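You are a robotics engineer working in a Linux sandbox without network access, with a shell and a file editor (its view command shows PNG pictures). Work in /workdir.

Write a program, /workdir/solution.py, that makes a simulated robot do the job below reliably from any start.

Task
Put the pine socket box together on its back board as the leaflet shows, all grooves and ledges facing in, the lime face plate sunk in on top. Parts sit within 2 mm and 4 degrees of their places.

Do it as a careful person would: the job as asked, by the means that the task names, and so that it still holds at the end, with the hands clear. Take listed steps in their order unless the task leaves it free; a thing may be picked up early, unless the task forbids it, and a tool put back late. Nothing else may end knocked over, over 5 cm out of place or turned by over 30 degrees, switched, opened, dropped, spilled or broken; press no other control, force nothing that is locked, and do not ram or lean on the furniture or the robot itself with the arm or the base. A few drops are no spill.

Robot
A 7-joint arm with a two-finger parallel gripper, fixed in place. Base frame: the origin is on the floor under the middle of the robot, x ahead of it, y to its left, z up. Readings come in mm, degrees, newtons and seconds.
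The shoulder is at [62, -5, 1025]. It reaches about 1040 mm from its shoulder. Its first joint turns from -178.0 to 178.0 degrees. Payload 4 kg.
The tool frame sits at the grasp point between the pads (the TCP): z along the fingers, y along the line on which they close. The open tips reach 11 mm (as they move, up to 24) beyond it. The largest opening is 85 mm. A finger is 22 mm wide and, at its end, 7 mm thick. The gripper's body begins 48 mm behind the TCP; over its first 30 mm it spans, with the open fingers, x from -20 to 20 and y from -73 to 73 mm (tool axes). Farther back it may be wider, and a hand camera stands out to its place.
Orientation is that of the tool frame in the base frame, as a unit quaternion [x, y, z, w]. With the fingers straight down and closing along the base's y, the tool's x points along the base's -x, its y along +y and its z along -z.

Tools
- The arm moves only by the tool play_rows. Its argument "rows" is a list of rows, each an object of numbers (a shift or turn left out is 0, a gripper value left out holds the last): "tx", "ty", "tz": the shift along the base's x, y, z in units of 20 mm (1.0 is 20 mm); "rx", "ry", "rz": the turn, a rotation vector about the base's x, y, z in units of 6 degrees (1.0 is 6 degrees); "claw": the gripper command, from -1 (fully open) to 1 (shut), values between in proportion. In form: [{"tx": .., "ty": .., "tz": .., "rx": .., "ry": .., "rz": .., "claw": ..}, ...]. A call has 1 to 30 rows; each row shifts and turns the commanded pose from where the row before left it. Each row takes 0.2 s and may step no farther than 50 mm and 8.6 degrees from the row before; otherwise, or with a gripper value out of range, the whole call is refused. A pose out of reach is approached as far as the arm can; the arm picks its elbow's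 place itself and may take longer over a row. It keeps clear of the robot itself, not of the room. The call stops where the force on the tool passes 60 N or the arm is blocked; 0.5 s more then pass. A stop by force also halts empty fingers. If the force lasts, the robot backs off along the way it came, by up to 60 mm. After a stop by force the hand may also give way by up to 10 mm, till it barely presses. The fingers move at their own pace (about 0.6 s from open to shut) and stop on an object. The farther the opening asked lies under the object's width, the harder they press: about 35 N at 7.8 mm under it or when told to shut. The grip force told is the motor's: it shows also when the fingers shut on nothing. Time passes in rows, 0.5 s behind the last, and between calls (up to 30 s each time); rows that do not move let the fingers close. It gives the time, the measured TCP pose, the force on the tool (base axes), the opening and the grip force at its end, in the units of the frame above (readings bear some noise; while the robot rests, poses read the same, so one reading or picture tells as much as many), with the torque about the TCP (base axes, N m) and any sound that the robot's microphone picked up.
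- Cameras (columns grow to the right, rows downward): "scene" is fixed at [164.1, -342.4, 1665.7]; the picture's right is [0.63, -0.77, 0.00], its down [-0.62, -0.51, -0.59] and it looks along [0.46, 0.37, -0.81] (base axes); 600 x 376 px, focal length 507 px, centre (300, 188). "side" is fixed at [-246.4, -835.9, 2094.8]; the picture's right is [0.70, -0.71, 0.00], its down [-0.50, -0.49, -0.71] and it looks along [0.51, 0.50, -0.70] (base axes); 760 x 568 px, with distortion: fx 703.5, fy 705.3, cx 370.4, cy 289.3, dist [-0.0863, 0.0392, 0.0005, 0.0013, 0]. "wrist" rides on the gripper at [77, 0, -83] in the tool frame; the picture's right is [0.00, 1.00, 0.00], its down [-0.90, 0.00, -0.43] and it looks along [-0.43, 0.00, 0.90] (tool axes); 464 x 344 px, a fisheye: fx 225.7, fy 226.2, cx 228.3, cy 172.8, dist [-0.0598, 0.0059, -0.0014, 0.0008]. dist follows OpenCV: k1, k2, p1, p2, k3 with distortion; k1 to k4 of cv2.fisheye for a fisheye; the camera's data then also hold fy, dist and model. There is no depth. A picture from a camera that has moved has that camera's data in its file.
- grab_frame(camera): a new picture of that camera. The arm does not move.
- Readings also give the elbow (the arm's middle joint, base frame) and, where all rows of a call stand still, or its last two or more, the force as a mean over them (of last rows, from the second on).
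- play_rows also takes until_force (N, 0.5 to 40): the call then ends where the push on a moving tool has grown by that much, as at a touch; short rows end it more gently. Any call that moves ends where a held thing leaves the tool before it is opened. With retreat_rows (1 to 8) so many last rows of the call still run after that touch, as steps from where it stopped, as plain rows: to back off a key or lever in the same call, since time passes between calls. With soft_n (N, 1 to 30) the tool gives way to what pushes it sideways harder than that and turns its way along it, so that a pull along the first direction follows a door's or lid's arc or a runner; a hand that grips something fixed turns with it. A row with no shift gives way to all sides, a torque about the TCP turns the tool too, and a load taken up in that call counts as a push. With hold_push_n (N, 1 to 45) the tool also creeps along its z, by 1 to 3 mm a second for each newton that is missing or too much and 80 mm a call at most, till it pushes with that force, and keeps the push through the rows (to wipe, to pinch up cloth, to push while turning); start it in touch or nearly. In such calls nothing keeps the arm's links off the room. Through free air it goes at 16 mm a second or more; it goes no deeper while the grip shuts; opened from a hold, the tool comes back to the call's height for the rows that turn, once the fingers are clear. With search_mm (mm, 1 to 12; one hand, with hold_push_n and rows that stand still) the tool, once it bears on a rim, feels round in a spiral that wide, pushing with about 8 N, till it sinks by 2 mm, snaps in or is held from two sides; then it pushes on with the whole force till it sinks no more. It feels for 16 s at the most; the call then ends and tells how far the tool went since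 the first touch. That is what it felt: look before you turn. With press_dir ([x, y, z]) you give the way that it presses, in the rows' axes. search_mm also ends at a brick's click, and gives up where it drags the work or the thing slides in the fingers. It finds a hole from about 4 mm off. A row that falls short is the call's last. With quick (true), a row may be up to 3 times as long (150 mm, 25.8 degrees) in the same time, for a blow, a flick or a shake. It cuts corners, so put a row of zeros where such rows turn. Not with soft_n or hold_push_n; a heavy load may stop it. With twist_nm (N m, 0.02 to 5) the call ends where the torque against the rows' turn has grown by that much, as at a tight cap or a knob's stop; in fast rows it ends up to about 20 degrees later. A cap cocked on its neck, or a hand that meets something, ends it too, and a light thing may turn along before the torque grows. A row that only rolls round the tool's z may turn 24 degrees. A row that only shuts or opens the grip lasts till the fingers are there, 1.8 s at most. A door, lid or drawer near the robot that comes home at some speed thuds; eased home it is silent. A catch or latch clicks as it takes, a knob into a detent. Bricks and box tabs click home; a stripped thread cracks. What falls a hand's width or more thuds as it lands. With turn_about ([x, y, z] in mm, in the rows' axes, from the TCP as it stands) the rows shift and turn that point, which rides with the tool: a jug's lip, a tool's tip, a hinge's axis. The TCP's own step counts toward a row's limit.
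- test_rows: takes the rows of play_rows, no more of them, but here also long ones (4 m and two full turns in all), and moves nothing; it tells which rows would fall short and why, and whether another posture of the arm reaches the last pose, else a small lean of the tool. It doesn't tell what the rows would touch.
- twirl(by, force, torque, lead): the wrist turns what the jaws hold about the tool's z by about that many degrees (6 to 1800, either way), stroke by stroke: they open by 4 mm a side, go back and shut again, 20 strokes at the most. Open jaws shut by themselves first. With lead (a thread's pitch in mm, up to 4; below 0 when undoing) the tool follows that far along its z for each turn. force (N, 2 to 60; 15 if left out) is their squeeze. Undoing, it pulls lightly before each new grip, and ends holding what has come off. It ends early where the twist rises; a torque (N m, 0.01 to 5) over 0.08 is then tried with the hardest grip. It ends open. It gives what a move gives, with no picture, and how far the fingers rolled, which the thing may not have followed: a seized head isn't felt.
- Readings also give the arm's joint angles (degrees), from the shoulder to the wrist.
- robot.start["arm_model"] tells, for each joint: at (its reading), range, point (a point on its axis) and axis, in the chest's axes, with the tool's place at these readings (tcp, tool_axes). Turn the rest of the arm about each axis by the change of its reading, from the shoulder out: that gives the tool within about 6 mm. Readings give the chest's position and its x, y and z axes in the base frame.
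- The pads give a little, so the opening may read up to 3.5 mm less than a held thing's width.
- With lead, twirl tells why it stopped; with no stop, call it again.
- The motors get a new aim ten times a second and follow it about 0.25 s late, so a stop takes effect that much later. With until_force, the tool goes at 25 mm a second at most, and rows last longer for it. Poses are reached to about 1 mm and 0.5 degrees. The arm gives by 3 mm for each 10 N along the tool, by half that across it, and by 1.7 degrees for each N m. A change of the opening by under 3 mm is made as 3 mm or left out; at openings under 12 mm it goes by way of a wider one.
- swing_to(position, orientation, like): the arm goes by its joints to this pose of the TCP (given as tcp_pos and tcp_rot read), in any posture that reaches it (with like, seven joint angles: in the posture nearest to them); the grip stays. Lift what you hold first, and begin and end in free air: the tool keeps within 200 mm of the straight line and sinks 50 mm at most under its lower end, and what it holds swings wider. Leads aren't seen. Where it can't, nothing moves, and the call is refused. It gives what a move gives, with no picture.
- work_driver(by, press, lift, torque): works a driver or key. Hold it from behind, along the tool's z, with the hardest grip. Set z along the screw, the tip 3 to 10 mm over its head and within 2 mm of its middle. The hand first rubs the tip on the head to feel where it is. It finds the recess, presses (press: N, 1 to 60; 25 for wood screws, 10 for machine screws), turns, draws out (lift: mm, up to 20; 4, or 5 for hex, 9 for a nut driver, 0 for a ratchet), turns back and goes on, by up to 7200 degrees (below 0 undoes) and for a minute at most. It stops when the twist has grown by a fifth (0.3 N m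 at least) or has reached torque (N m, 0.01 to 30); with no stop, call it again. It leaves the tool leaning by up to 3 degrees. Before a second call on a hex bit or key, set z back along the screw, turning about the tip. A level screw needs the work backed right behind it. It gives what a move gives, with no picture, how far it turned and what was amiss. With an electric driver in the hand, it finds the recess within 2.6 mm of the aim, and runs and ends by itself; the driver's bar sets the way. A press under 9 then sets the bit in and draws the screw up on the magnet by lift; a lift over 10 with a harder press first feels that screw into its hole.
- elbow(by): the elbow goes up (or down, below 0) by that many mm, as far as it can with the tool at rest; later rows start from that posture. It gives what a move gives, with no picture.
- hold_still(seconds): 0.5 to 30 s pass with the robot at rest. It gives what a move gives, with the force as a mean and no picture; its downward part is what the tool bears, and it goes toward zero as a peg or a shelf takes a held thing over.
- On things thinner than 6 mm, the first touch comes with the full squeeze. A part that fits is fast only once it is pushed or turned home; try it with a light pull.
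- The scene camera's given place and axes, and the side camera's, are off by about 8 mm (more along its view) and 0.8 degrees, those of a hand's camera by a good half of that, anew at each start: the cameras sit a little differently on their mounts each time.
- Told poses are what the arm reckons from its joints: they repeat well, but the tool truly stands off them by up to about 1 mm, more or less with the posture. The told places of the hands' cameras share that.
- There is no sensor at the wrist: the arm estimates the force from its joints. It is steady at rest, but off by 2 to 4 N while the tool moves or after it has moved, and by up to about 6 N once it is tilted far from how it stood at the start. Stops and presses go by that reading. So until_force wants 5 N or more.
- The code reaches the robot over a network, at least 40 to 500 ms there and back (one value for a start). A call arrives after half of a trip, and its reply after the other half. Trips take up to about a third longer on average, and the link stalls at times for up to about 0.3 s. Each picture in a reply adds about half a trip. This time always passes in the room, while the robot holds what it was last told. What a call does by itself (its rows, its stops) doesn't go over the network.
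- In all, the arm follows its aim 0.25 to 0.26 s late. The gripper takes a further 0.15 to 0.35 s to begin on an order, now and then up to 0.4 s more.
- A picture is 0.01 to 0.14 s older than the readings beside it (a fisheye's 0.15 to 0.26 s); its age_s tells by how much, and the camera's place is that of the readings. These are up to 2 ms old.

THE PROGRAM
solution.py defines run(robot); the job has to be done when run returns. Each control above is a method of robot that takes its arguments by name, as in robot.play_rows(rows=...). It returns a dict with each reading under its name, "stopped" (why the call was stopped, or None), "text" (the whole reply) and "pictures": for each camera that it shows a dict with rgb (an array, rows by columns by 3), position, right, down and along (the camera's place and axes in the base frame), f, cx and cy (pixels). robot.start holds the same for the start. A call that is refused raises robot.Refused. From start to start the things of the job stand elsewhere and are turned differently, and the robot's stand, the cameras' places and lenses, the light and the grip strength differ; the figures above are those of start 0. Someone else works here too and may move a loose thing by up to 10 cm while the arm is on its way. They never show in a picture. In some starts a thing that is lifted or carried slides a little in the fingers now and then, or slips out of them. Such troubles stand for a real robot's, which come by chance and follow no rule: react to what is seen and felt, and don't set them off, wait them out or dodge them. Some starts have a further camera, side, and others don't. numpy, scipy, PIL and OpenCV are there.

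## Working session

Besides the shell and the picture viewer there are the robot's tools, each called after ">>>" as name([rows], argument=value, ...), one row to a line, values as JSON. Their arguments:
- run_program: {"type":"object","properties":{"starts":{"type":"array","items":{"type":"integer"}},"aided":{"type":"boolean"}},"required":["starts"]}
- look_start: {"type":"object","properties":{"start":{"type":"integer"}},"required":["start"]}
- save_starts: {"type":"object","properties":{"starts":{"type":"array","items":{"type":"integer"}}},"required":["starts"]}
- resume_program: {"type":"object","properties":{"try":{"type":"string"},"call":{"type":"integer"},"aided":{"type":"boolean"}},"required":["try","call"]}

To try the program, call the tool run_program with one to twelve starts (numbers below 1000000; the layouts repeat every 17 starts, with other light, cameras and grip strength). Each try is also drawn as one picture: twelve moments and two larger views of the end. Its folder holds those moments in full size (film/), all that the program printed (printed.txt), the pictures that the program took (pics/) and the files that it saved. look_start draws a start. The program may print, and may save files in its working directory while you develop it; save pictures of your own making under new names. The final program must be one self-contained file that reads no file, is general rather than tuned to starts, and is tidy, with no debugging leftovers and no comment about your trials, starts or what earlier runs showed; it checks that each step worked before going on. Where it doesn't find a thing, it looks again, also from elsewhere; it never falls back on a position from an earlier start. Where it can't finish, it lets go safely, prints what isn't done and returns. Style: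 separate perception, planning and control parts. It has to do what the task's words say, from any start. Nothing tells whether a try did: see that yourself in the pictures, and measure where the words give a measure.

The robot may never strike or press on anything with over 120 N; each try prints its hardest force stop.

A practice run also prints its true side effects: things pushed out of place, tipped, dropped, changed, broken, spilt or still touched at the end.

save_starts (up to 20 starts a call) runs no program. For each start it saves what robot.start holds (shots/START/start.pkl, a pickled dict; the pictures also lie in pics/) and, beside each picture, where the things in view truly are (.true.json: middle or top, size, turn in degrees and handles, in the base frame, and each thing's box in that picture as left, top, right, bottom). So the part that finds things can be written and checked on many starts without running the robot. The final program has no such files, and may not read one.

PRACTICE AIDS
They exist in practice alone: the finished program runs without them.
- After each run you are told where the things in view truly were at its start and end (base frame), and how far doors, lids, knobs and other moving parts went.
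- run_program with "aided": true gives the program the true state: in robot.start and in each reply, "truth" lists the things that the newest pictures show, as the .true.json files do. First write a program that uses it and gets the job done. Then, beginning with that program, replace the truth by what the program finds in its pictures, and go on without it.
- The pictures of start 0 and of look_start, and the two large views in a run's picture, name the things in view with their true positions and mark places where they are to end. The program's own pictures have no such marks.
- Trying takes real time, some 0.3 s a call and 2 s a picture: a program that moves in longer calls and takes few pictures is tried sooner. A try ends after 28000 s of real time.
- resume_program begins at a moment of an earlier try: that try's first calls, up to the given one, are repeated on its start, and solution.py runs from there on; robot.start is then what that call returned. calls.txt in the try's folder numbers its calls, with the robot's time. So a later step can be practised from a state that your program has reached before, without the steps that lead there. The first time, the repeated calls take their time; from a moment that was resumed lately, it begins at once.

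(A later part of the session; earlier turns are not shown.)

View /workdir/tmp/a.png

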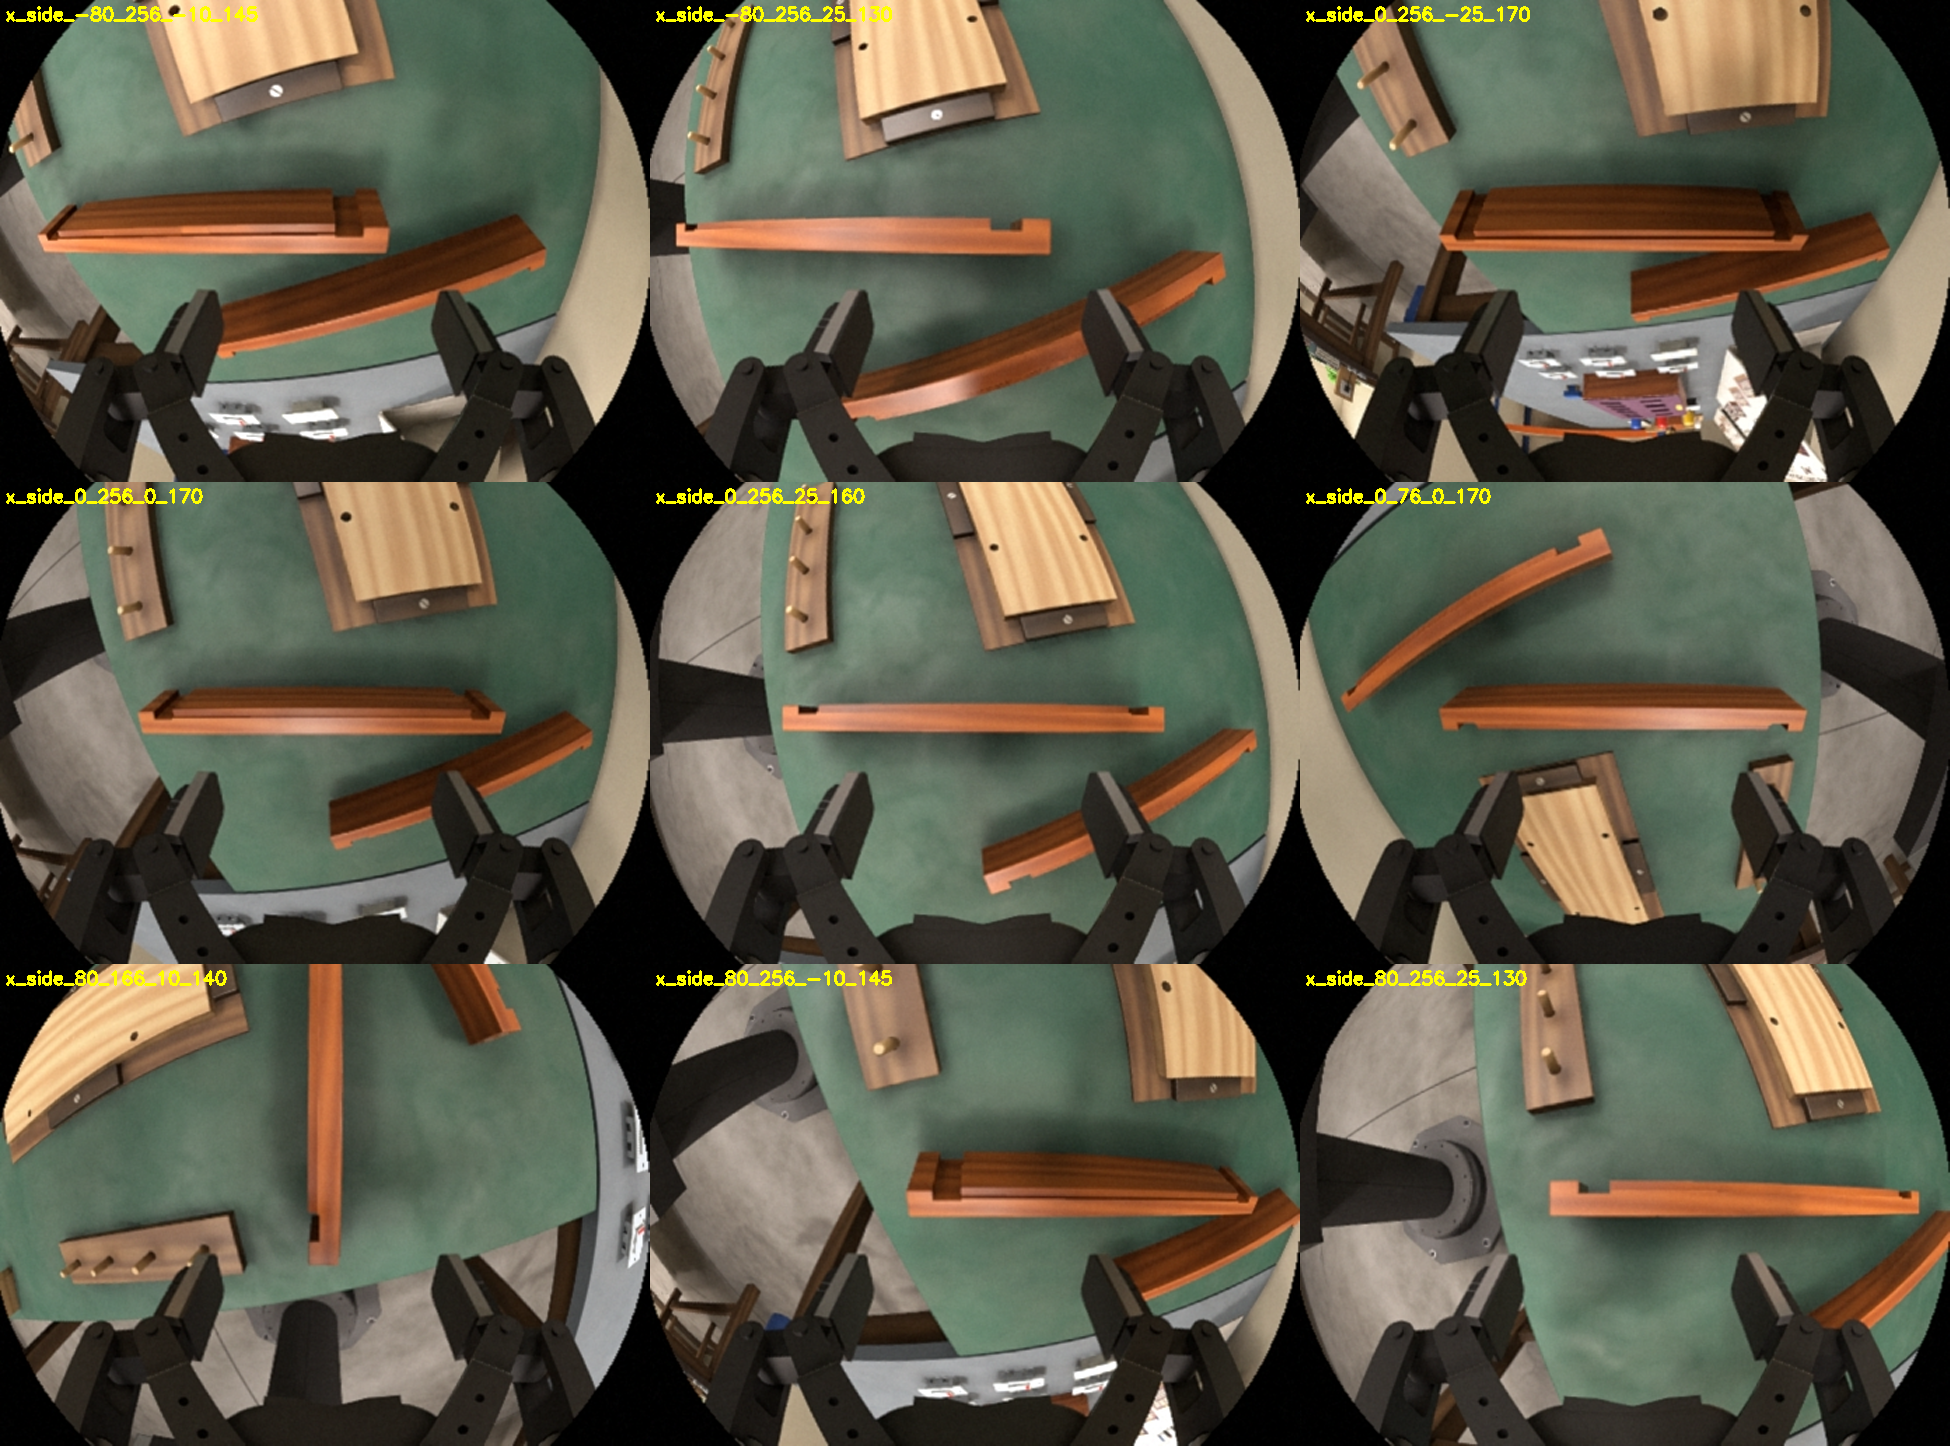

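View /workdir/tmp/b.png

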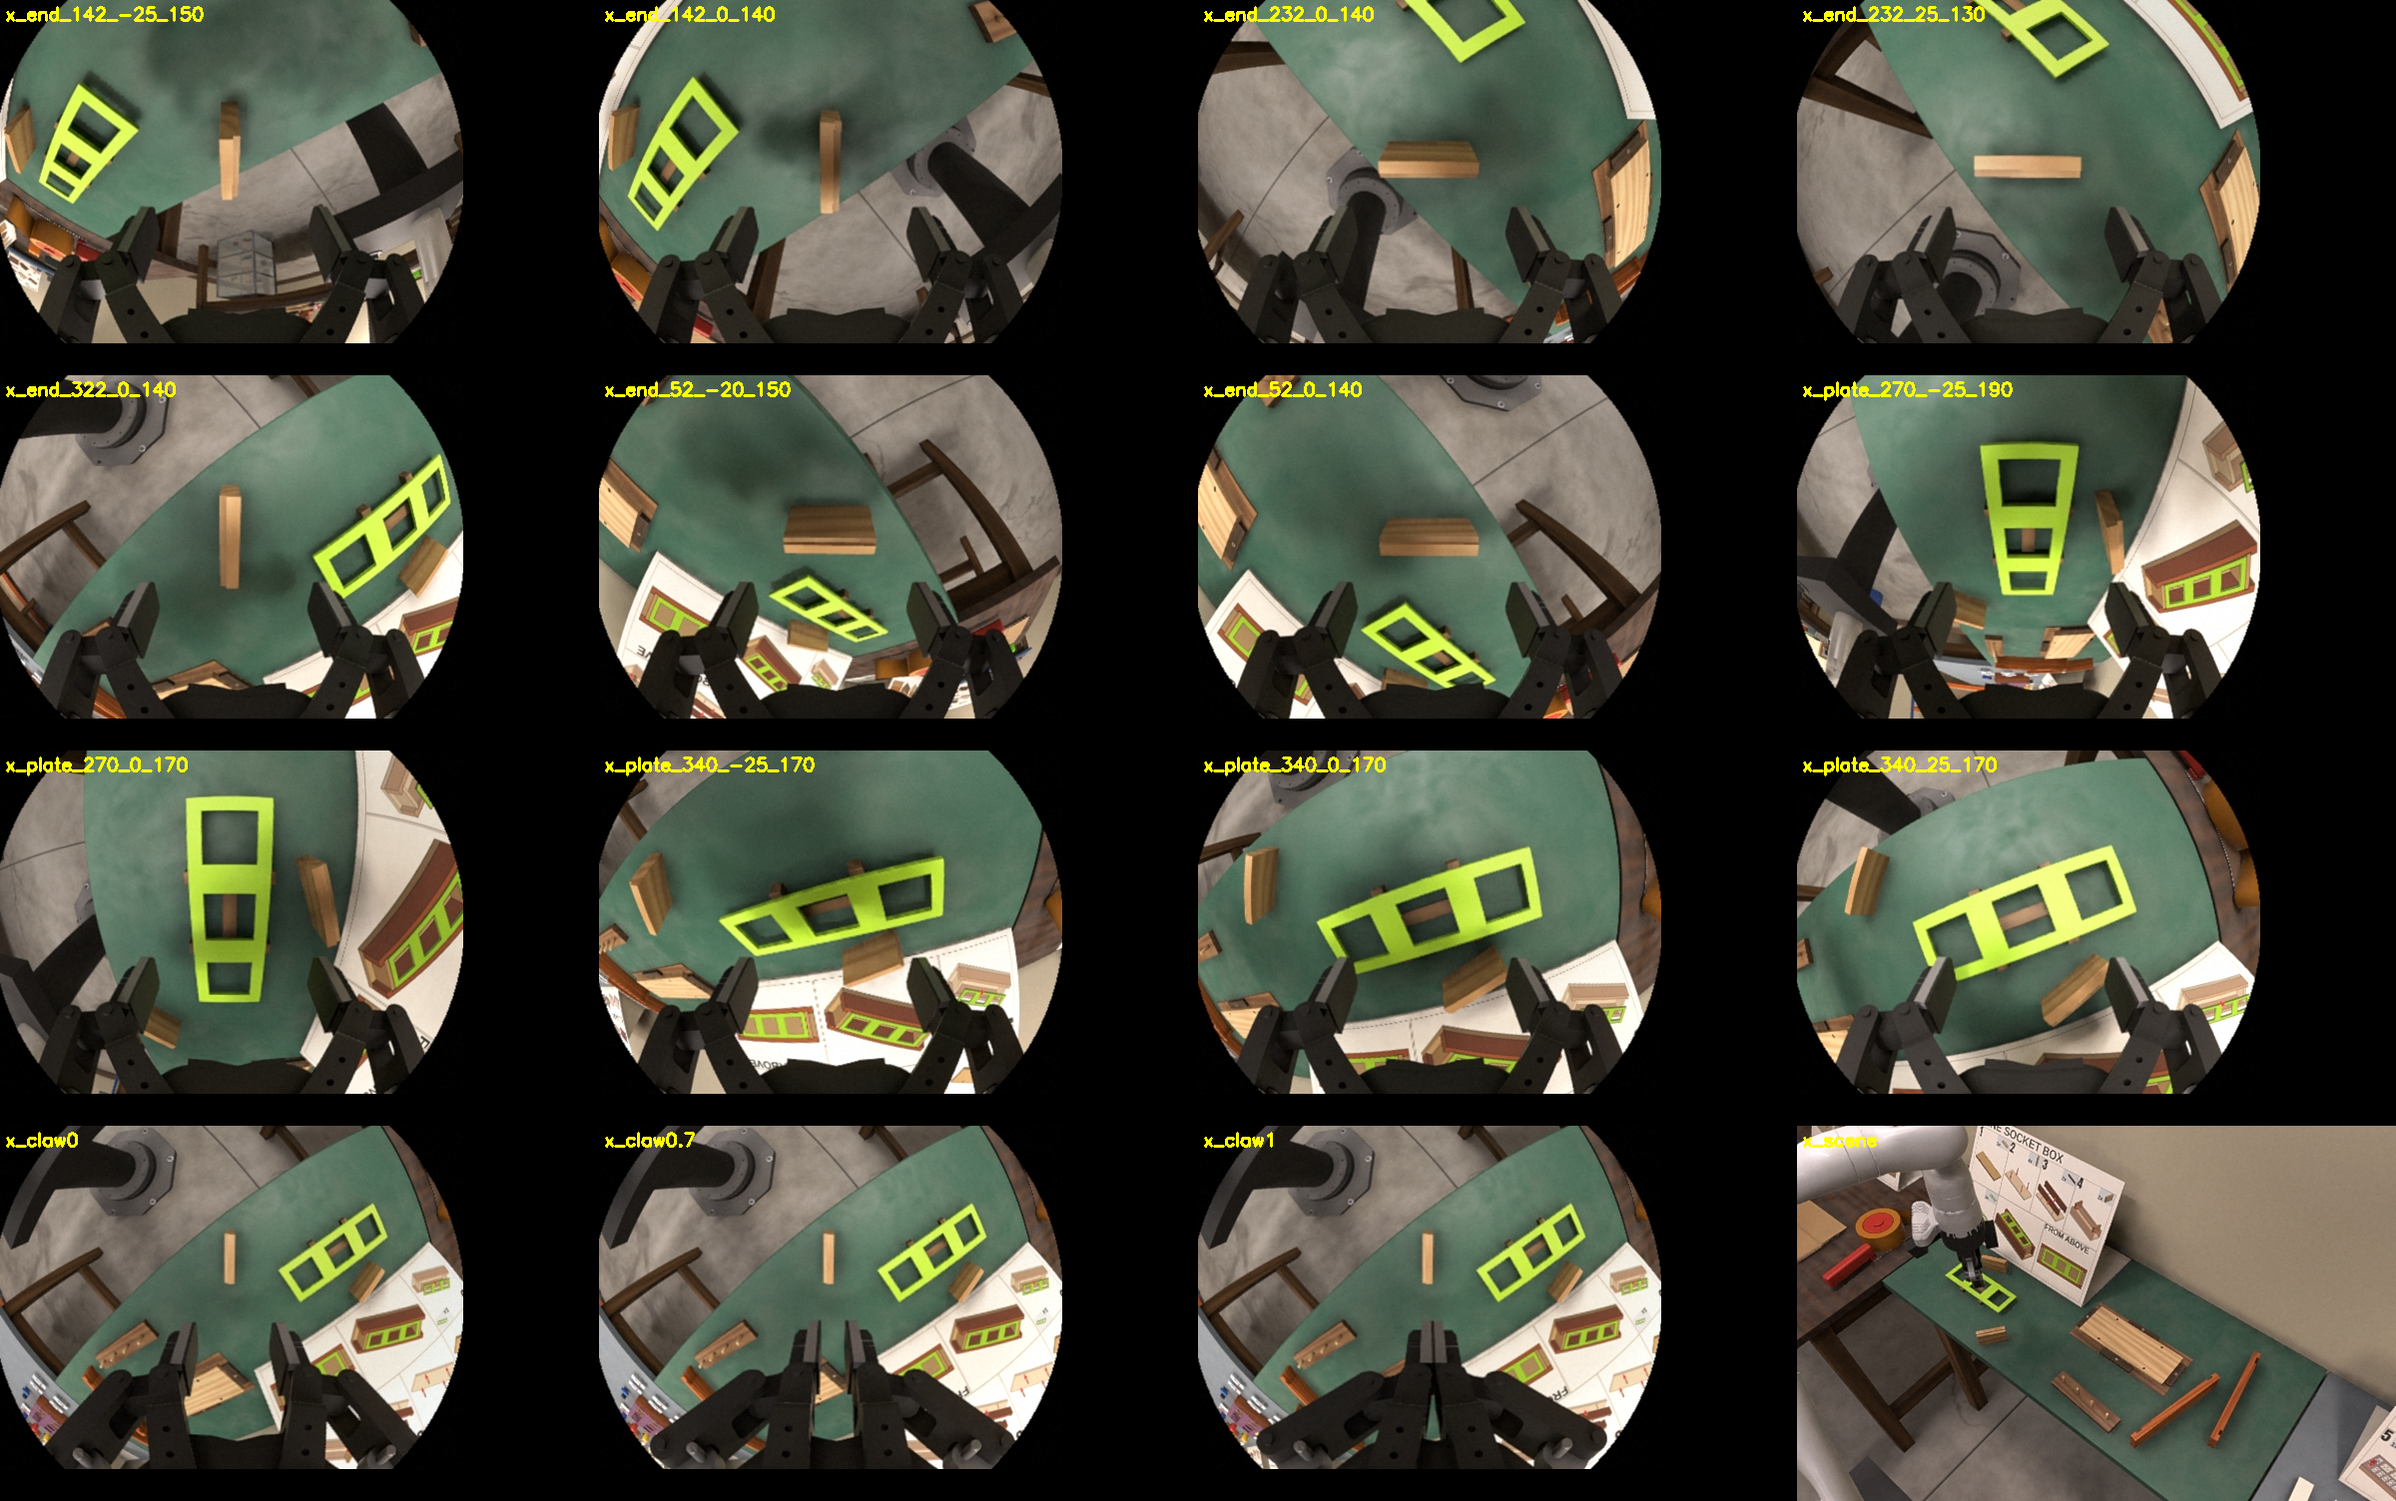

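```bash
cd /workdir; cat > dev/crop.py <<'E'
import sys,cv2,numpy as np
# usage: out cols size file:cx:cy:half ...
out=sys.argv[1]; cols=int(sys.argv[2]); S=int(sys.argv[3]); ims=[]
for a in sys.argv[4:]:
    f,cx,cy,h=a.split(':'); cx,cy,h=int(cx),int(cy),int(h)
    im=cv2.copyMakeBorder(cv2.imread(f),200,200,200,200,0)[cy-h+200:cy+h+200,cx-h+200:cx+h+200]
    im=cv2.resize(im,(S,S),interpolation=cv2.INTER_CUBIC)
    cv2.putText(im,f.split('/')[-1][:-4],(5,20),0,0.6,(0,255,255),1); ims.append(im)
while len(ims)%cols: ims.append(ims[0]*0)
cv2.imwrite(out,np.vstack([np.hstack(ims[i:i+cols]) for i in range(0,len(ims),cols)]))
E
d=runs/004_start0; python3 dev/crop.py tmp/a.png 3 560 $d/x_board_180_25_150.png:150:125:40 $d/x_dow_180_-20_160.png:230:165:50 $d/x_side_80_256_-10_145.png:215:160:40 $d/x_side_80_256_25_130.png:205:168:35 $d/x_end_52_-20_150.png:232:160:55 $d/x_end_142_-25_150.png:230:150:55 $d/x_side_0_256_-25_170.png:255:30:35 $d/x_claw0.7.png:232:230:60 $d/x_plate_340_-25_170.png:232:160:70
```

```text
(no output)
```

View /workdir/tmp/a.png

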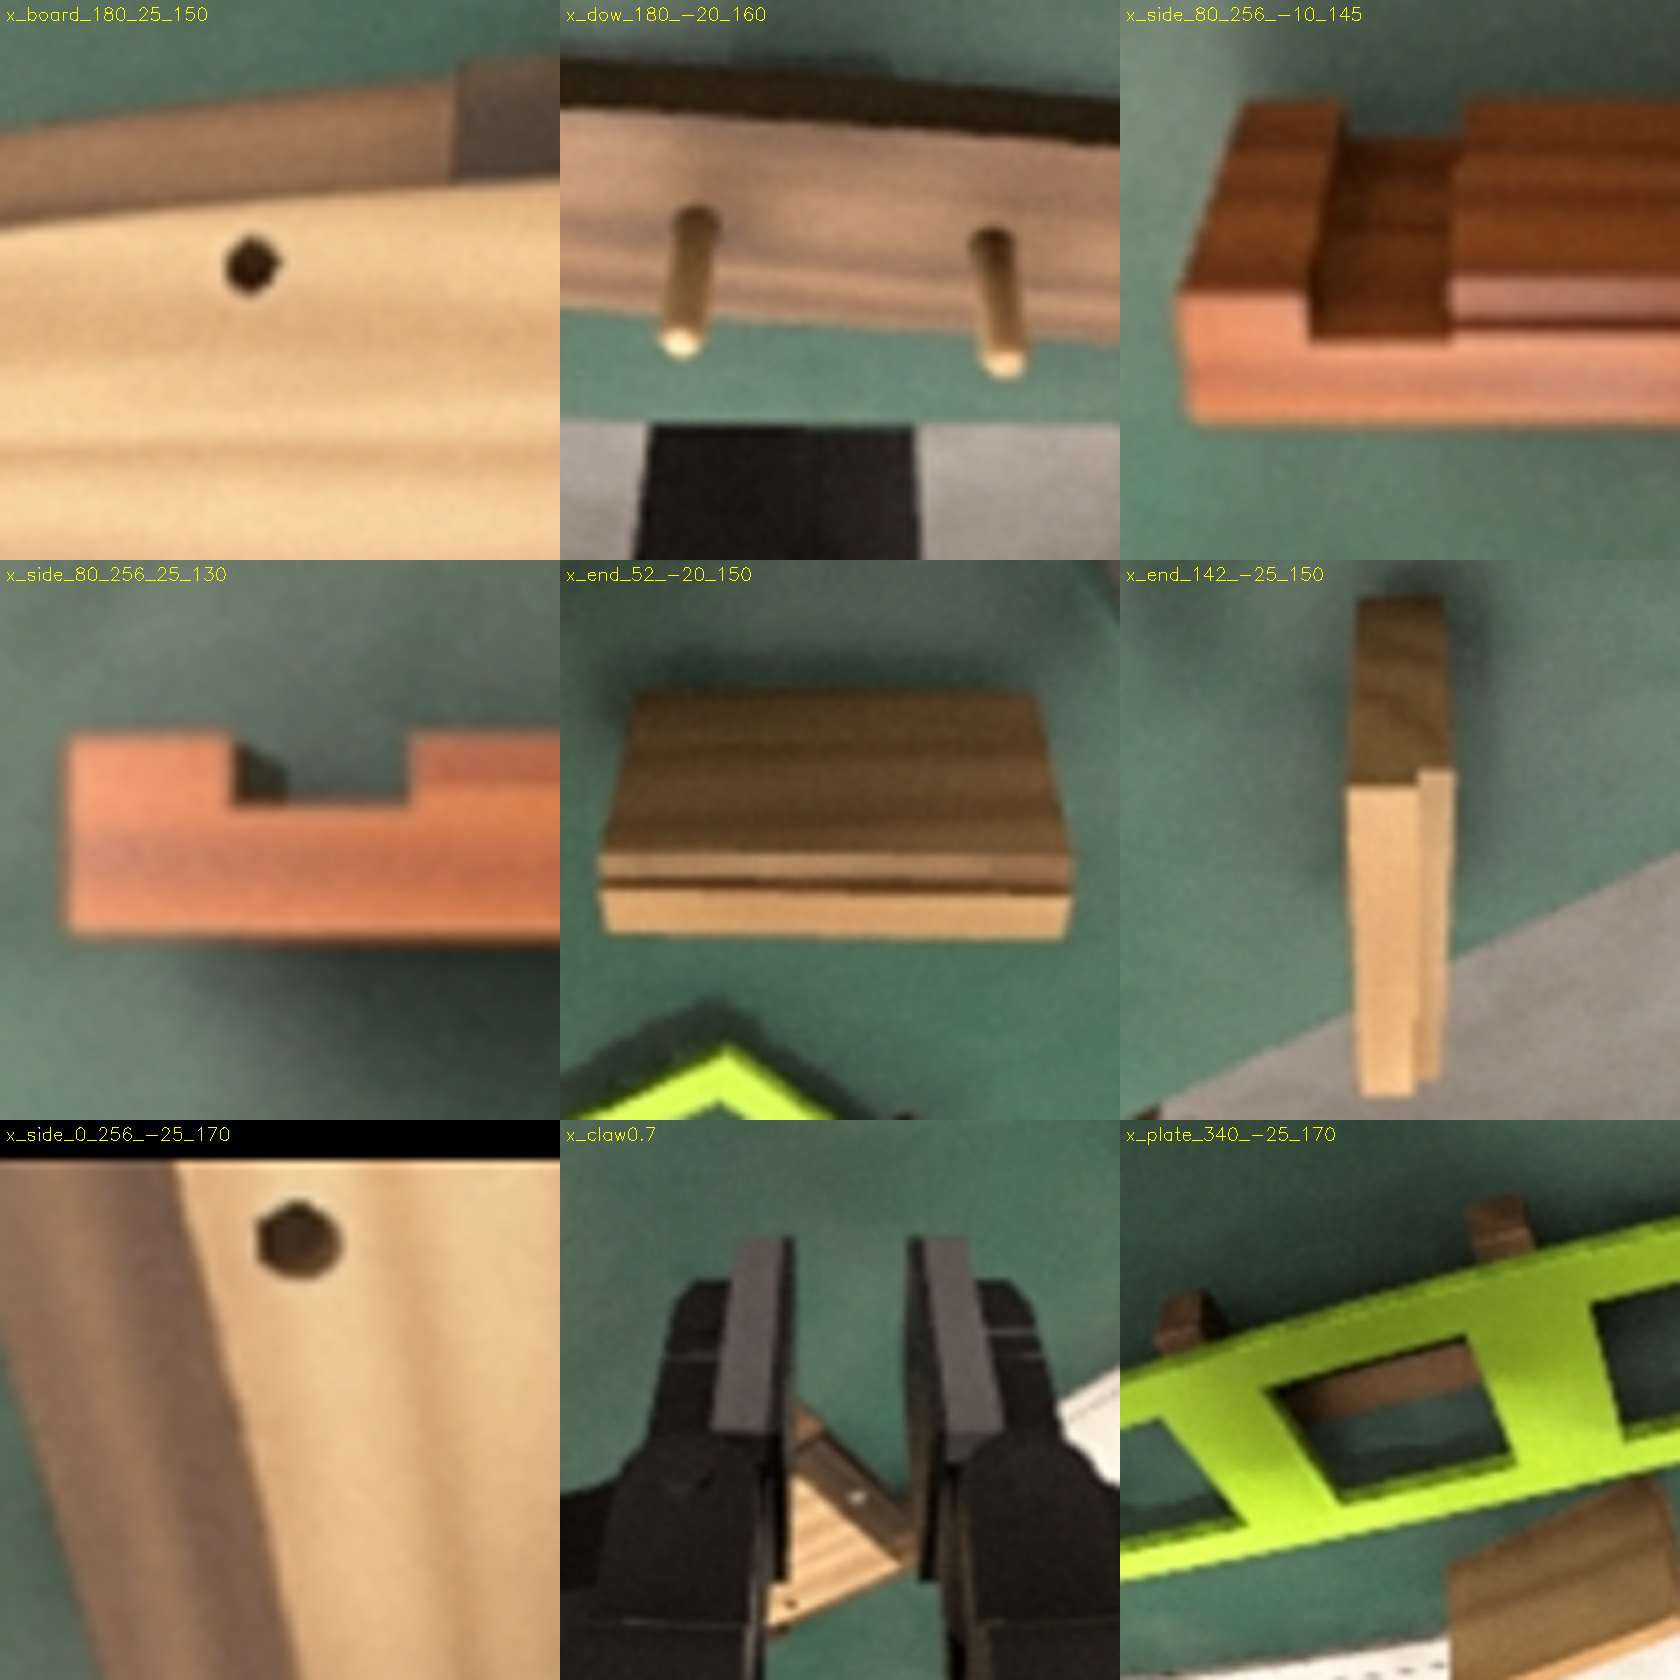

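```bash
cd /workdir; cat > dev/vis0.py <<'E'
import numpy as np, cv2, pickle
from scipy.spatial.transform import Rotation as Rot
from scipy import ndimage as ndi
from scipy.optimize import least_squares
np.set_printoptions(precision=3, suppress=True, linewidth=200)
def rz(a): return Rot.from_euler('z', a, degrees=True).as_matrix()
def pose(p=(0,0,0), R=np.eye(3)):
    T=np.eye(4); T[:3,:3]=R; T[:3,3]=p; return T
def twist(v): return pose(v[:3], Rot.from_rotvec(v[3:6], degrees=True).as_matrix())
def app(T,P): return P@T[:3,:3].T+T[:3,3]
inv=np.linalg.inv
class Pic:
    def __init__(s, d, gamma=1.0):
        s.rgb=d['rgb']; s.img=((s.rgb/255.)**gamma*255).astype(np.float32)
        R=np.column_stack([d['right'],d['down'],d['along']]); s.told=pose(d['position'],Rot.from_matrix(R).as_matrix())
        s.f=np.array([d['f'],d.get('fy',d['f'])]); s.c=np.array([d['cx'],d['cy']]); s.k=d['dist']
    def proj(s,P):
        r=np.hypot(P[...,0],P[...,1])+1e-9; th=np.arctan2(r,P[...,2]); t2=th*th; k=s.k
        d=th*(1+t2*(k[0]+t2*(k[1]+t2*(k[2]+t2*k[3]))))
        return P[...,:2]*(d/r)[...,None]*s.f+s.c
def solid_edges(add, cut=()):
    bs=np.array(list(add)+list(cut),float)
    g=[np.unique(bs[:,2*a:2*a+2]) for a in range(3)]
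    m=[(x[1:]+x[:-1])/2 for x in g]; C=np.stack(np.meshgrid(*m,indexing='ij'),-1)
    ins=lambda b: np.all((C>np.array(b[0::2]))&(C<np.array(b[1::2])),-1)
    occ=np.any([ins(b) for b in add],0)
    for b in cut: occ&=~ins(b)
    boxes=[[g[0][i],g[0][i+1],g[1][j],g[1][j+1],g[2][k],g[2][k+1]] for i,j,k in np.argwhere(occ)]
    o=np.pad(occ,1).astype(int); E=[]
    for a in range(3):
        b,c=[x for x in range(3) if x!=a]; q=o.transpose(a,b,c)[1:-1]
        n=q[:,1:,1:]+q[:,:-1,1:]+q[:,1:,:-1]+q[:,:-1,:-1]
        for i,j,k in np.argwhere(n%2==1):
            p=np.zeros((2,3)); p[:,a]=g[a][i:i+2]; p[:,b]=g[b][j]; p[:,c]=g[c][k]; E.append(p)
    return np.array(E),np.array(boxes)
def samples(E,step,counts=None):
    P=[];D=[];cn=[]
    for i,(a,b) in enumerate(E):
        L=np.linalg.norm(b-a); n=max(1,int((L-2)/step)) if counts is None else counts[i]; cn.append(n)
        for t in (np.arange(n)+.5)/n: P.append(a+(b-a)/L*(1+t*(L-2))); D.append((b-a)/L)
    return np.array(P),np.array(D),cn
def hidden(eye,P,boxes,eps=0.3):
    d=eye-P; L=np.linalg.norm(d,axis=1,keepdims=True); d=d/L; d[np.abs(d)<1e-9]=1e-9
    t0=(boxes[None,:,0::2]-P[:,None])/d[:,None]; t1=(boxes[None,:,1::2]-P[:,None])/d[:,None]
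    lo=np.maximum(np.minimum(t0,t1).max(2),eps); hi=np.minimum(np.maximum(t0,t1).min(2),L)
    return (hi>lo+1e-6).any(1)
def grip_boxes(gap):
    h=gap/2; tip=24-13*(gap/85)**2; B=[[-45,26,-90,90,-150,-42]]
    for sg in(1,-1):
        for x,y0,y1,z0,z1 in[(13,h-2,h+10,-50,tip+2),(17,h-2,h+26,-50,tip-14),(22,0 if gap<30 else 8,h+60,-60,tip-38)]:
            B.append([-x,x,min(sg*y0,sg*y1),max(sg*y0,sg*y1),z0,z1])
    return np.array(B,float)
def search(pic,uv,n,L):
    t=np.arange(-L-1,L+1.01,0.25); tang=n[:,::-1]*[1,-1]; prof=0
    for k in(-1,0,1):
        q=(uv[:,None]+t[None,:,None]*n[:,None]+k*tang[:,None]).astype(np.float32)
        prof=prof+cv2.remap(pic.img,q[...,0],q[...,1],cv2.INTER_CUBIC)/3
    g=np.linalg.norm(ndi.gaussian_filter1d(prof,2,axis=1,order=1,mode='nearest'),axis=2)*4
    pk=np.zeros_like(g,bool); pk[:,3:-3]=(g[:,3:-3]>g[:,2:-4])&(g[:,3:-3]>=g[:,4:-2])
    sc=np.where(pk,g*np.exp(-.5*(t/(L*.8))**2),0); i=sc.argmax(1); r=np.arange(len(uv)); ok=sc[r,i]>0; i=np.clip(i,1,len(t)-2)
    a,b,c=g[r,i-1],g[r,i],g[r,i+1]
    return t[i]+.25*np.clip(.5*(a-c)/np.minimum(a-2*b+c,-1e-6),-1,1), np.where(ok,b,0)
def fit(entries, build, x0, Ls=(8,5,3,2,2), prior=None, show=None, step=3):
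    """build(x)-> delta, T, E, boxes"""
    x=np.array(x0,float); cn=samples(build(x)[2],step)[2]
    for L in Ls:
        dl,T,E,boxes=build(x); P,D,_=samples(E,step,cn); obs=[]
        for e in entries:
            pic=e['P']; C=pic.told@dl; M=inv(C)@T
            uv=pic.proj(app(M,P)); tg=pic.proj(app(M,P+D*.1))-uv; ln=np.linalg.norm(tg,axis=1); tg/=ln[:,None]; n=tg[:,::-1]*[1,-1]
            Tt=inv(pose(e['p'],e['R']))
            ok=~hidden(inv(M)[:3,3],P,boxes)&~hidden((Tt@C)[:3,3],app(Tt@T,P),grip_boxes(e['gap']))&(uv>6).all(1)&(uv<[458,338]).all(1)&(np.linalg.norm(uv-pic.c,axis=1)<222)&(ln>.03)
            idx=np.flatnonzero(ok); d,g=search(pic,uv[idx],n[idx],L); k=g>6
            idx=idx[k]; obs.append((pic,idx,uv[idx]+d[k,None]*n[idx],n[idx],np.minimum(g[k]/20,1)))
        def res(x,raw=False):
            dl,T,E,_=build(x); P=samples(E,step,cn)[0]
            r=[((pic.proj(app(inv(pic.told@dl)@T,P[i]))-m)*n).sum(1)*(1 if raw else w) for pic,i,m,n,w in obs]
            if raw: return r
            return np.concatenate(r+([prior(x)] if prior else []))
        x=least_squares(res,x,loss='cauchy',f_scale=max(.25,L/5),max_nfev=8).x
    r=res(x,True); print('mad',np.array([np.median(np.abs(a)) for a in r]))
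    if show:
        ims=[]; dl,T,E,_=build(x); P=samples(E,step,cn)[0]
        for (pic,i,m,n,w),rr in zip(obs,r):
            im=cv2.resize(pic.rgb[:,:,::-1],None,fx=2,fy=2,interpolation=cv2.INTER_CUBIC)
            for u,a in zip(pic.proj(app(inv(pic.told@dl)@T,P[i])),rr): cv2.circle(im,tuple((u*2+.5).round().astype(int)),1,(255,0,0) if abs(a)<.5 else (0,0,255),-1)
            ims.append(im)
        ims=ims[:6]
        while len(ims)%2: ims.append(ims[0]*0)
        cv2.imwrite(show,np.vstack([np.hstack(ims[i:i+2]) for i in range(0,len(ims),2)]))
    return x
def load(f,pre,gamma=1.):
    L=[e for e in pickle.load(open(f,'rb')) if e['name'].startswith(pre)]
    for e in L: e['P']=Pic(e['pic'],gamma)
    return L
E
cat > dev/geo.py <<'E'
from vis0 import *
f='../runs/004_start0/log.pkl'
def ring(cx,cy,z,r,n=8):
    a=np.arange(n)*2*np.pi/n; c=np.c_[np.cos(a),np.sin(a),0*a]; t=np.c_[-np.sin(a),np.cos(a),0*a]
    p=np.array([cx,cy,z])+r*c
    return np.stack([p-1.5*t,p+1.5*t],1)
for gamma in (1,2.2):
    def board(x):
        a,b=x[12:14]; c=np.array([[a,b,0],[-a,b,0],[-a,-b,0],[a,-b,0]]); E=[np.stack([c,np.roll(c,1,0)],1)]
        for sx in(1,-1):
            for sy in(1,-1): E.append(ring(sx*x[14],sy*x[15],0,x[16]))
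        return twist(x[:6]), pose(x[6:9],rz(x[9]))@twist([0,0,0,x[10],x[11],0]), np.concatenate(E), np.array([[-1,1,-1,1,-5,-4.]])
    L=load(f,'board',gamma)
    x=fit(L,board,[0,0,0,0,0,0,670,-25,755,-90,0,0,110,40,60,33,3.2],prior=lambda x:np.r_[x[12]-110]*10,show='../tmp/a.png'); print(x)
    x=fit(L,board,x,Ls=(2,2)); print(x)
    dl=twist(x[:6])
    def side(x):
        l,w,h,g0,g1,gd,lw,lh=x[4:]
        E,B=solid_edges([[-l,l,-w,w,-h,0]],[[g0,g1,-w,-w+gd,-h,0],[-g1,-g0,-w,-w+gd,-h,0],[-g0,g0,-w,-w+lw,-lh,0]])
        return dl,pose(x[:3],rz(x[3])),E,B
    y=fit(load(f,'side',gamma),side,[597,-189,780,166,110,7,40,85.5,98.5,5,4,4],Ls=(3,2,2,1.5),show='../tmp/b.png'); print('side',y)
    def end(x):
        l,w,h,lw,lh=x[4:]
        E,B=solid_edges([[-w,w,-l,l,-h,0]],[[-w,-w+lw,-l,l,-lh,0]])
        return dl,pose(x[:3],rz(x[3])),E,B
    y=fit(load(f,'end',gamma),end,[495,217,780,52,30.5,6,40,4,4],Ls=(3,2,2,1.5),show='../tmp/c.png'); print('end',y)
    def plate(x):
        l,w,h,a,b,c,d=x[4:]
        E,B=solid_edges([[-l,l,-w,w,-h,0]],[[-a,a,-d,d,-h,0],[b,c,-d,d,-h,0],[-c,-b,-d,d,-h,0]])
        return dl,pose(x[:3],rz(x[3])),E,B
    y=fit(load(f,'plate',gamma),plate,[580,345,756,-90,89.5,29.5,4,19,41,79,19],Ls=(4,3,2,2,1.5),show='../tmp/d.png'); print('plate',y)
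E
cd dev; time python3 geo.py
```

```text
mad [0.088 0.148 0.137 0.251 0.251 0.292 0.17  0.127 0.178 0.166 0.18  0.221]
[ -2.184   2.741   0.334  -0.023  -0.438  -0.267 668.895 -26.596 754.066 -89.839   0.15   -0.09  109.996  39.959  60.125  33.088   2.691]
mad [0.083 0.14  0.14  0.247 0.247 0.288 0.171 0.137 0.175 0.161 0.18  0.217]
[ -2.179   2.738   0.414  -0.023  -0.44   -0.262 668.894 -26.598 754.06  -89.844   0.154  -0.09  109.949  39.943  60.102  33.074   2.689]Traceback (most recent call last):
  File "/workdir/dev/geo.py", line 21, in <module>
    y=fit(load(f,'side',gamma),side,[597,-189,780,166,110,7,40,85.5,98.5,5,4,4],Ls=(3,2,2,1.5),show='../tmp/b.png'); print('side',y)
  File "/workdir/dev/vis0.py", line 80, in fit
    x=least_squares(res,x,loss='cauchy',f_scale=max(.25,L/5),max_nfev=8).x
      ~~~~~~~~~~~~~^^^^^^^^^^^^^^^^^^^^^^^^^^^^^^^^^^^^^^^^^^^^^^^^^^^^^
    return func(*args, **kwargs)
    result = trf(vector_fun.fun, vector_fun.jac, x0, f0, J0, lb, ub, ftol, xtol,
                 gtol, max_nfev, x_scale, loss_function, tr_solver,
                 tr_options.copy(), verbose, callback=callback_wrapped)
    return trf_no_bounds(
        fun, jac, x0, f0, J0, ftol, xtol, gtol, max_nfev, x_scale,
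        loss_function, tr_solver, tr_options, verbose, callback=callback)
    f_new = fun(x_new)
    self._update_fun()
    ~~~~~~~~~~~~~~~~^^
    self.f = self.fun_wrapped(xp_copy(self.x))
             ~~~~~~~~~~~~~~~~^^^^^^^^^^^^^^^^^
    return np.atleast_1d(self.fun(x))
                         ~~~~~~~~^^^
    return self.f(x, *self.args, **self.kwargs)
           ~~~~~~^^^^^^^^^^^^^^^^^^^^^^^^^^^^^^
  File "/workdir/dev/vis0.py", line 77, in res
    r=[((pic.proj(app(inv(pic.told@dl)@T,P[i]))-m)*n).sum(1)*(1 if raw else w) for pic,i,m,n,w in obs]
                                         ~^^^
IndexError: index 0 is out of bounds for axis 0 with size 0

real	0m3.580s
user	0m4.740s
sys	0m0.234s
```

```bash
cd /workdir/dev; python3 - <<'E'
import re
s=open('geo.py').read()
s=s.replace("y=fit(load(f,'side',gamma),side,[597,-189,780,166,110,7,40,85.5,98.5,5,4,4],Ls=(3,2,2,1.5),show='../tmp/b.png')","y=two(load(f,'side',gamma),side,[596,-190.5,779,166],[110,7,40,85.5,98.5,5,4,4],'../tmp/b.png')")
s=s.replace("y=fit(load(f,'end',gamma),end,[495,217,780,52,30.5,6,40,4,4],Ls=(3,2,2,1.5),show='../tmp/c.png')","y=two(load(f,'end',gamma),end,[494,216,779,52],[30.5,6,40,4,4],'../tmp/c.png')")
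s=s.replace("y=fit(load(f,'plate',gamma),plate,[580,345,756,-90,89.5,29.5,4,19,41,79,19],Ls=(4,3,2,2,1.5),show='../tmp/d.png')","y=two(load(f,'plate',gamma),plate,[579,344,755,-90],[89.5,29.5,4,19,41,79,19],'../tmp/d.png')")
s=s.replace("for gamma in (1,2.2):","""def two(L,fn,p,g,show):
    p=fit(L,lambda x:fn(np.r_[x,g]),p,Ls=(5,3,2))
    return fit(L,fn,np.r_[p,g],Ls=(3,2,1.5,1.5),show=show,prior=lambda x:(x[4:]-g)*.2)
for gamma in (2.2,1):""")
open('geo.py','w').write(s)
E
time python3 geo.py
```

```text
mad [0.084 0.127 0.11  0.215 0.218 0.275 0.128 0.085 0.133 0.14  0.164 0.221]
[ -2.255   2.646   0.596  -0.059  -0.415  -0.34  668.865 -26.57  754.14  -89.757   0.115  -0.093 109.622  39.678  60.018  33.059   3.071]
mad [0.085 0.131 0.112 0.219 0.217 0.275 0.122 0.089 0.13  0.14  0.163 0.217]
[ -2.254   2.637   0.691  -0.061  -0.415  -0.334 668.863 -26.571 754.133 -89.762   0.119  -0.094 109.566  39.659  59.988  33.043   3.07 ]
mad [0.324 0.632 0.435 0.814 0.425 0.287 0.56  0.364 0.382]
mad [0.216 0.134 0.172 0.676 0.292 0.416 0.355 0.367 0.385]
side [ 596.148 -191.11   779.621  166.166  109.524    6.763   39.38    85.47    98.235    5.089    4.149    2.955]
mad [0.398 0.495 0.534 0.314 0.44  0.47  0.468]
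mad [0.208 0.232 0.377 0.307 0.353 0.388 0.428]
end [493.519 215.268 779.136  51.735  30.313   5.849  38.552   4.082   3.214]
mad [0.497 0.396 0.58  0.406 0.456]Traceback (most recent call last):
  File "/workdir/dev/geo.py", line 34, in <module>
    y=two(load(f,'plate',gamma),plate,[579,344,755,-90],[89.5,29.5,4,19,41,79,19],'../tmp/d.png'); print('plate',y)
  File "/workdir/dev/geo.py", line 9, in two
    return fit(L,fn,np.r_[p,g],Ls=(3,2,1.5,1.5),show=show,prior=lambda x:(x[4:]-g)*.2)
  File "/workdir/dev/vis0.py", line 80, in fit
    x=least_squares(res,x,loss='cauchy',f_scale=max(.25,L/5),max_nfev=8).x
      ~~~~~~~~~~~~~^^^^^^^^^^^^^^^^^^^^^^^^^^^^^^^^^^^^^^^^^^^^^^^^^^^^^
    return func(*args, **kwargs)
    result = trf(vector_fun.fun, vector_fun.jac, x0, f0, J0, lb, ub, ftol, xtol,
                 gtol, max_nfev, x_scale, loss_function, tr_solver,
                 tr_options.copy(), verbose, callback=callback_wrapped)
    return trf_no_bounds(
        fun, jac, x0, f0, J0, ftol, xtol, gtol, max_nfev, x_scale,
        loss_function, tr_solver, tr_options, verbose, callback=callback)
    f_new = fun(x_new)
    self._update_fun()
    ~~~~~~~~~~~~~~~~^^
    self.f = self.fun_wrapped(xp_copy(self.x))
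             ~~~~~~~~~~~~~~~~^^^^^^^^^^^^^^^^^
    return np.atleast_1d(self.fun(x))
                         ~~~~~~~~^^^
    return self.f(x, *self.args, **self.kwargs)
           ~~~~~~^^^^^^^^^^^^^^^^^^^^^^^^^^^^^^
  File "/workdir/dev/vis0.py", line 77, in res
    r=[((pic.proj(app(inv(pic.told@dl)@T,P[i]))-m)*n).sum(1)*(1 if raw else w) for pic,i,m,n,w in obs]
                                         ~^^^
IndexError: index 0 is out of bounds for axis 0 with size 0

real	0m10.239s
user	0m13.217s
sys	0m0.191s
```

```bash
cd /workdir/dev; sed -i 's/for gamma in (2.2,1)/for gamma in (1,)/; s/(x\[4:\]-g)\*.2)/(x[4:]-g)*np.where(np.arange(len(g))==2,3,.2))/' geo.py; cat >> geo.py <<'E'
    for e in L:
        z=fit([e],lambda v:board(np.r_[x[:6],v,x[10:]]),x[6:10],Ls=(2,2)); print(e['name'],z-x[6:10])
E
time python3 geo.py
```

```text
mad [0.088 0.148 0.137 0.251 0.251 0.292 0.17  0.127 0.178 0.166 0.18  0.221]
[ -2.184   2.741   0.334  -0.023  -0.438  -0.267 668.895 -26.596 754.066 -89.839   0.15   -0.09  109.996  39.959  60.125  33.088   2.691]
mad [0.083 0.14  0.14  0.247 0.247 0.288 0.171 0.137 0.175 0.161 0.18  0.217]
[ -2.179   2.738   0.414  -0.023  -0.44   -0.262 668.894 -26.598 754.06  -89.844   0.154  -0.09  109.949  39.943  60.102  33.074   2.689]
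mad [0.232 0.35  0.373 0.62  0.452 0.196 0.488 0.207 0.419]
mad [0.261 0.157 0.312 0.546 0.214 0.221 0.214 0.245 0.27 ]
side [ 596.148 -191.235  779.607  166.114  109.562    7.02    39.215   85.607   98.204    4.841    4.191    2.829]
mad [0.328 0.544 0.382 0.265 0.365 0.57  0.611]
mad [0.312 0.221 0.284 0.186 0.261 0.477 0.572]
end [493.56  215.211 779.138  51.596  30.352   5.998  39.574   4.148   3.012]
mad [0.273 0.221 0.27  0.345 0.196]
mad [0.199 0.219 0.248 0.377 0.168]
plate [578.602 343.176 755.162 -89.888  89.364  29.544   3.723  19.323  40.918  79.199  19.191]
mad [0.089]
board_180_0_200 [ 0.061 -0.079  0.029  0.063]
mad [0.092]
board_180_0_150 [-0.053 -0.14   0.11  -0.004]
mad [0.091]
board_180_25_150 [-0.027  0.123  0.01  -0.001]
mad [0.085]
board_135_0_180 [ 0.207  0.067 -0.114  0.022]
mad [0.138]
board_90_0_180 [-0.114  0.357 -0.05  -0.02 ]
mad [0.139]
board_90_20_180 [-0.141 -0.482 -0.128 -0.032]
mad [0.113]
board_45_0_180 [0.03  0.027 0.227 0.053]
mad [0.094]
board_30_0_220 [-0.029  0.073  0.255  0.043]
mad [0.123]
board_225_0_200 [ 0.188 -0.135  0.136  0.012]
mad [0.13]
board_270_0_200 [-0.165 -0.08  -0.112 -0.041]
mad [0.134]
board_270_20_190 [ 0.106  0.062 -0.533  0.04 ]
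mad [0.129]
board_315_0_180 [-0.297  0.265  0.386 -0.147]
real	0m13.293s
user	0m15.981s
sys	0m0.219s
```

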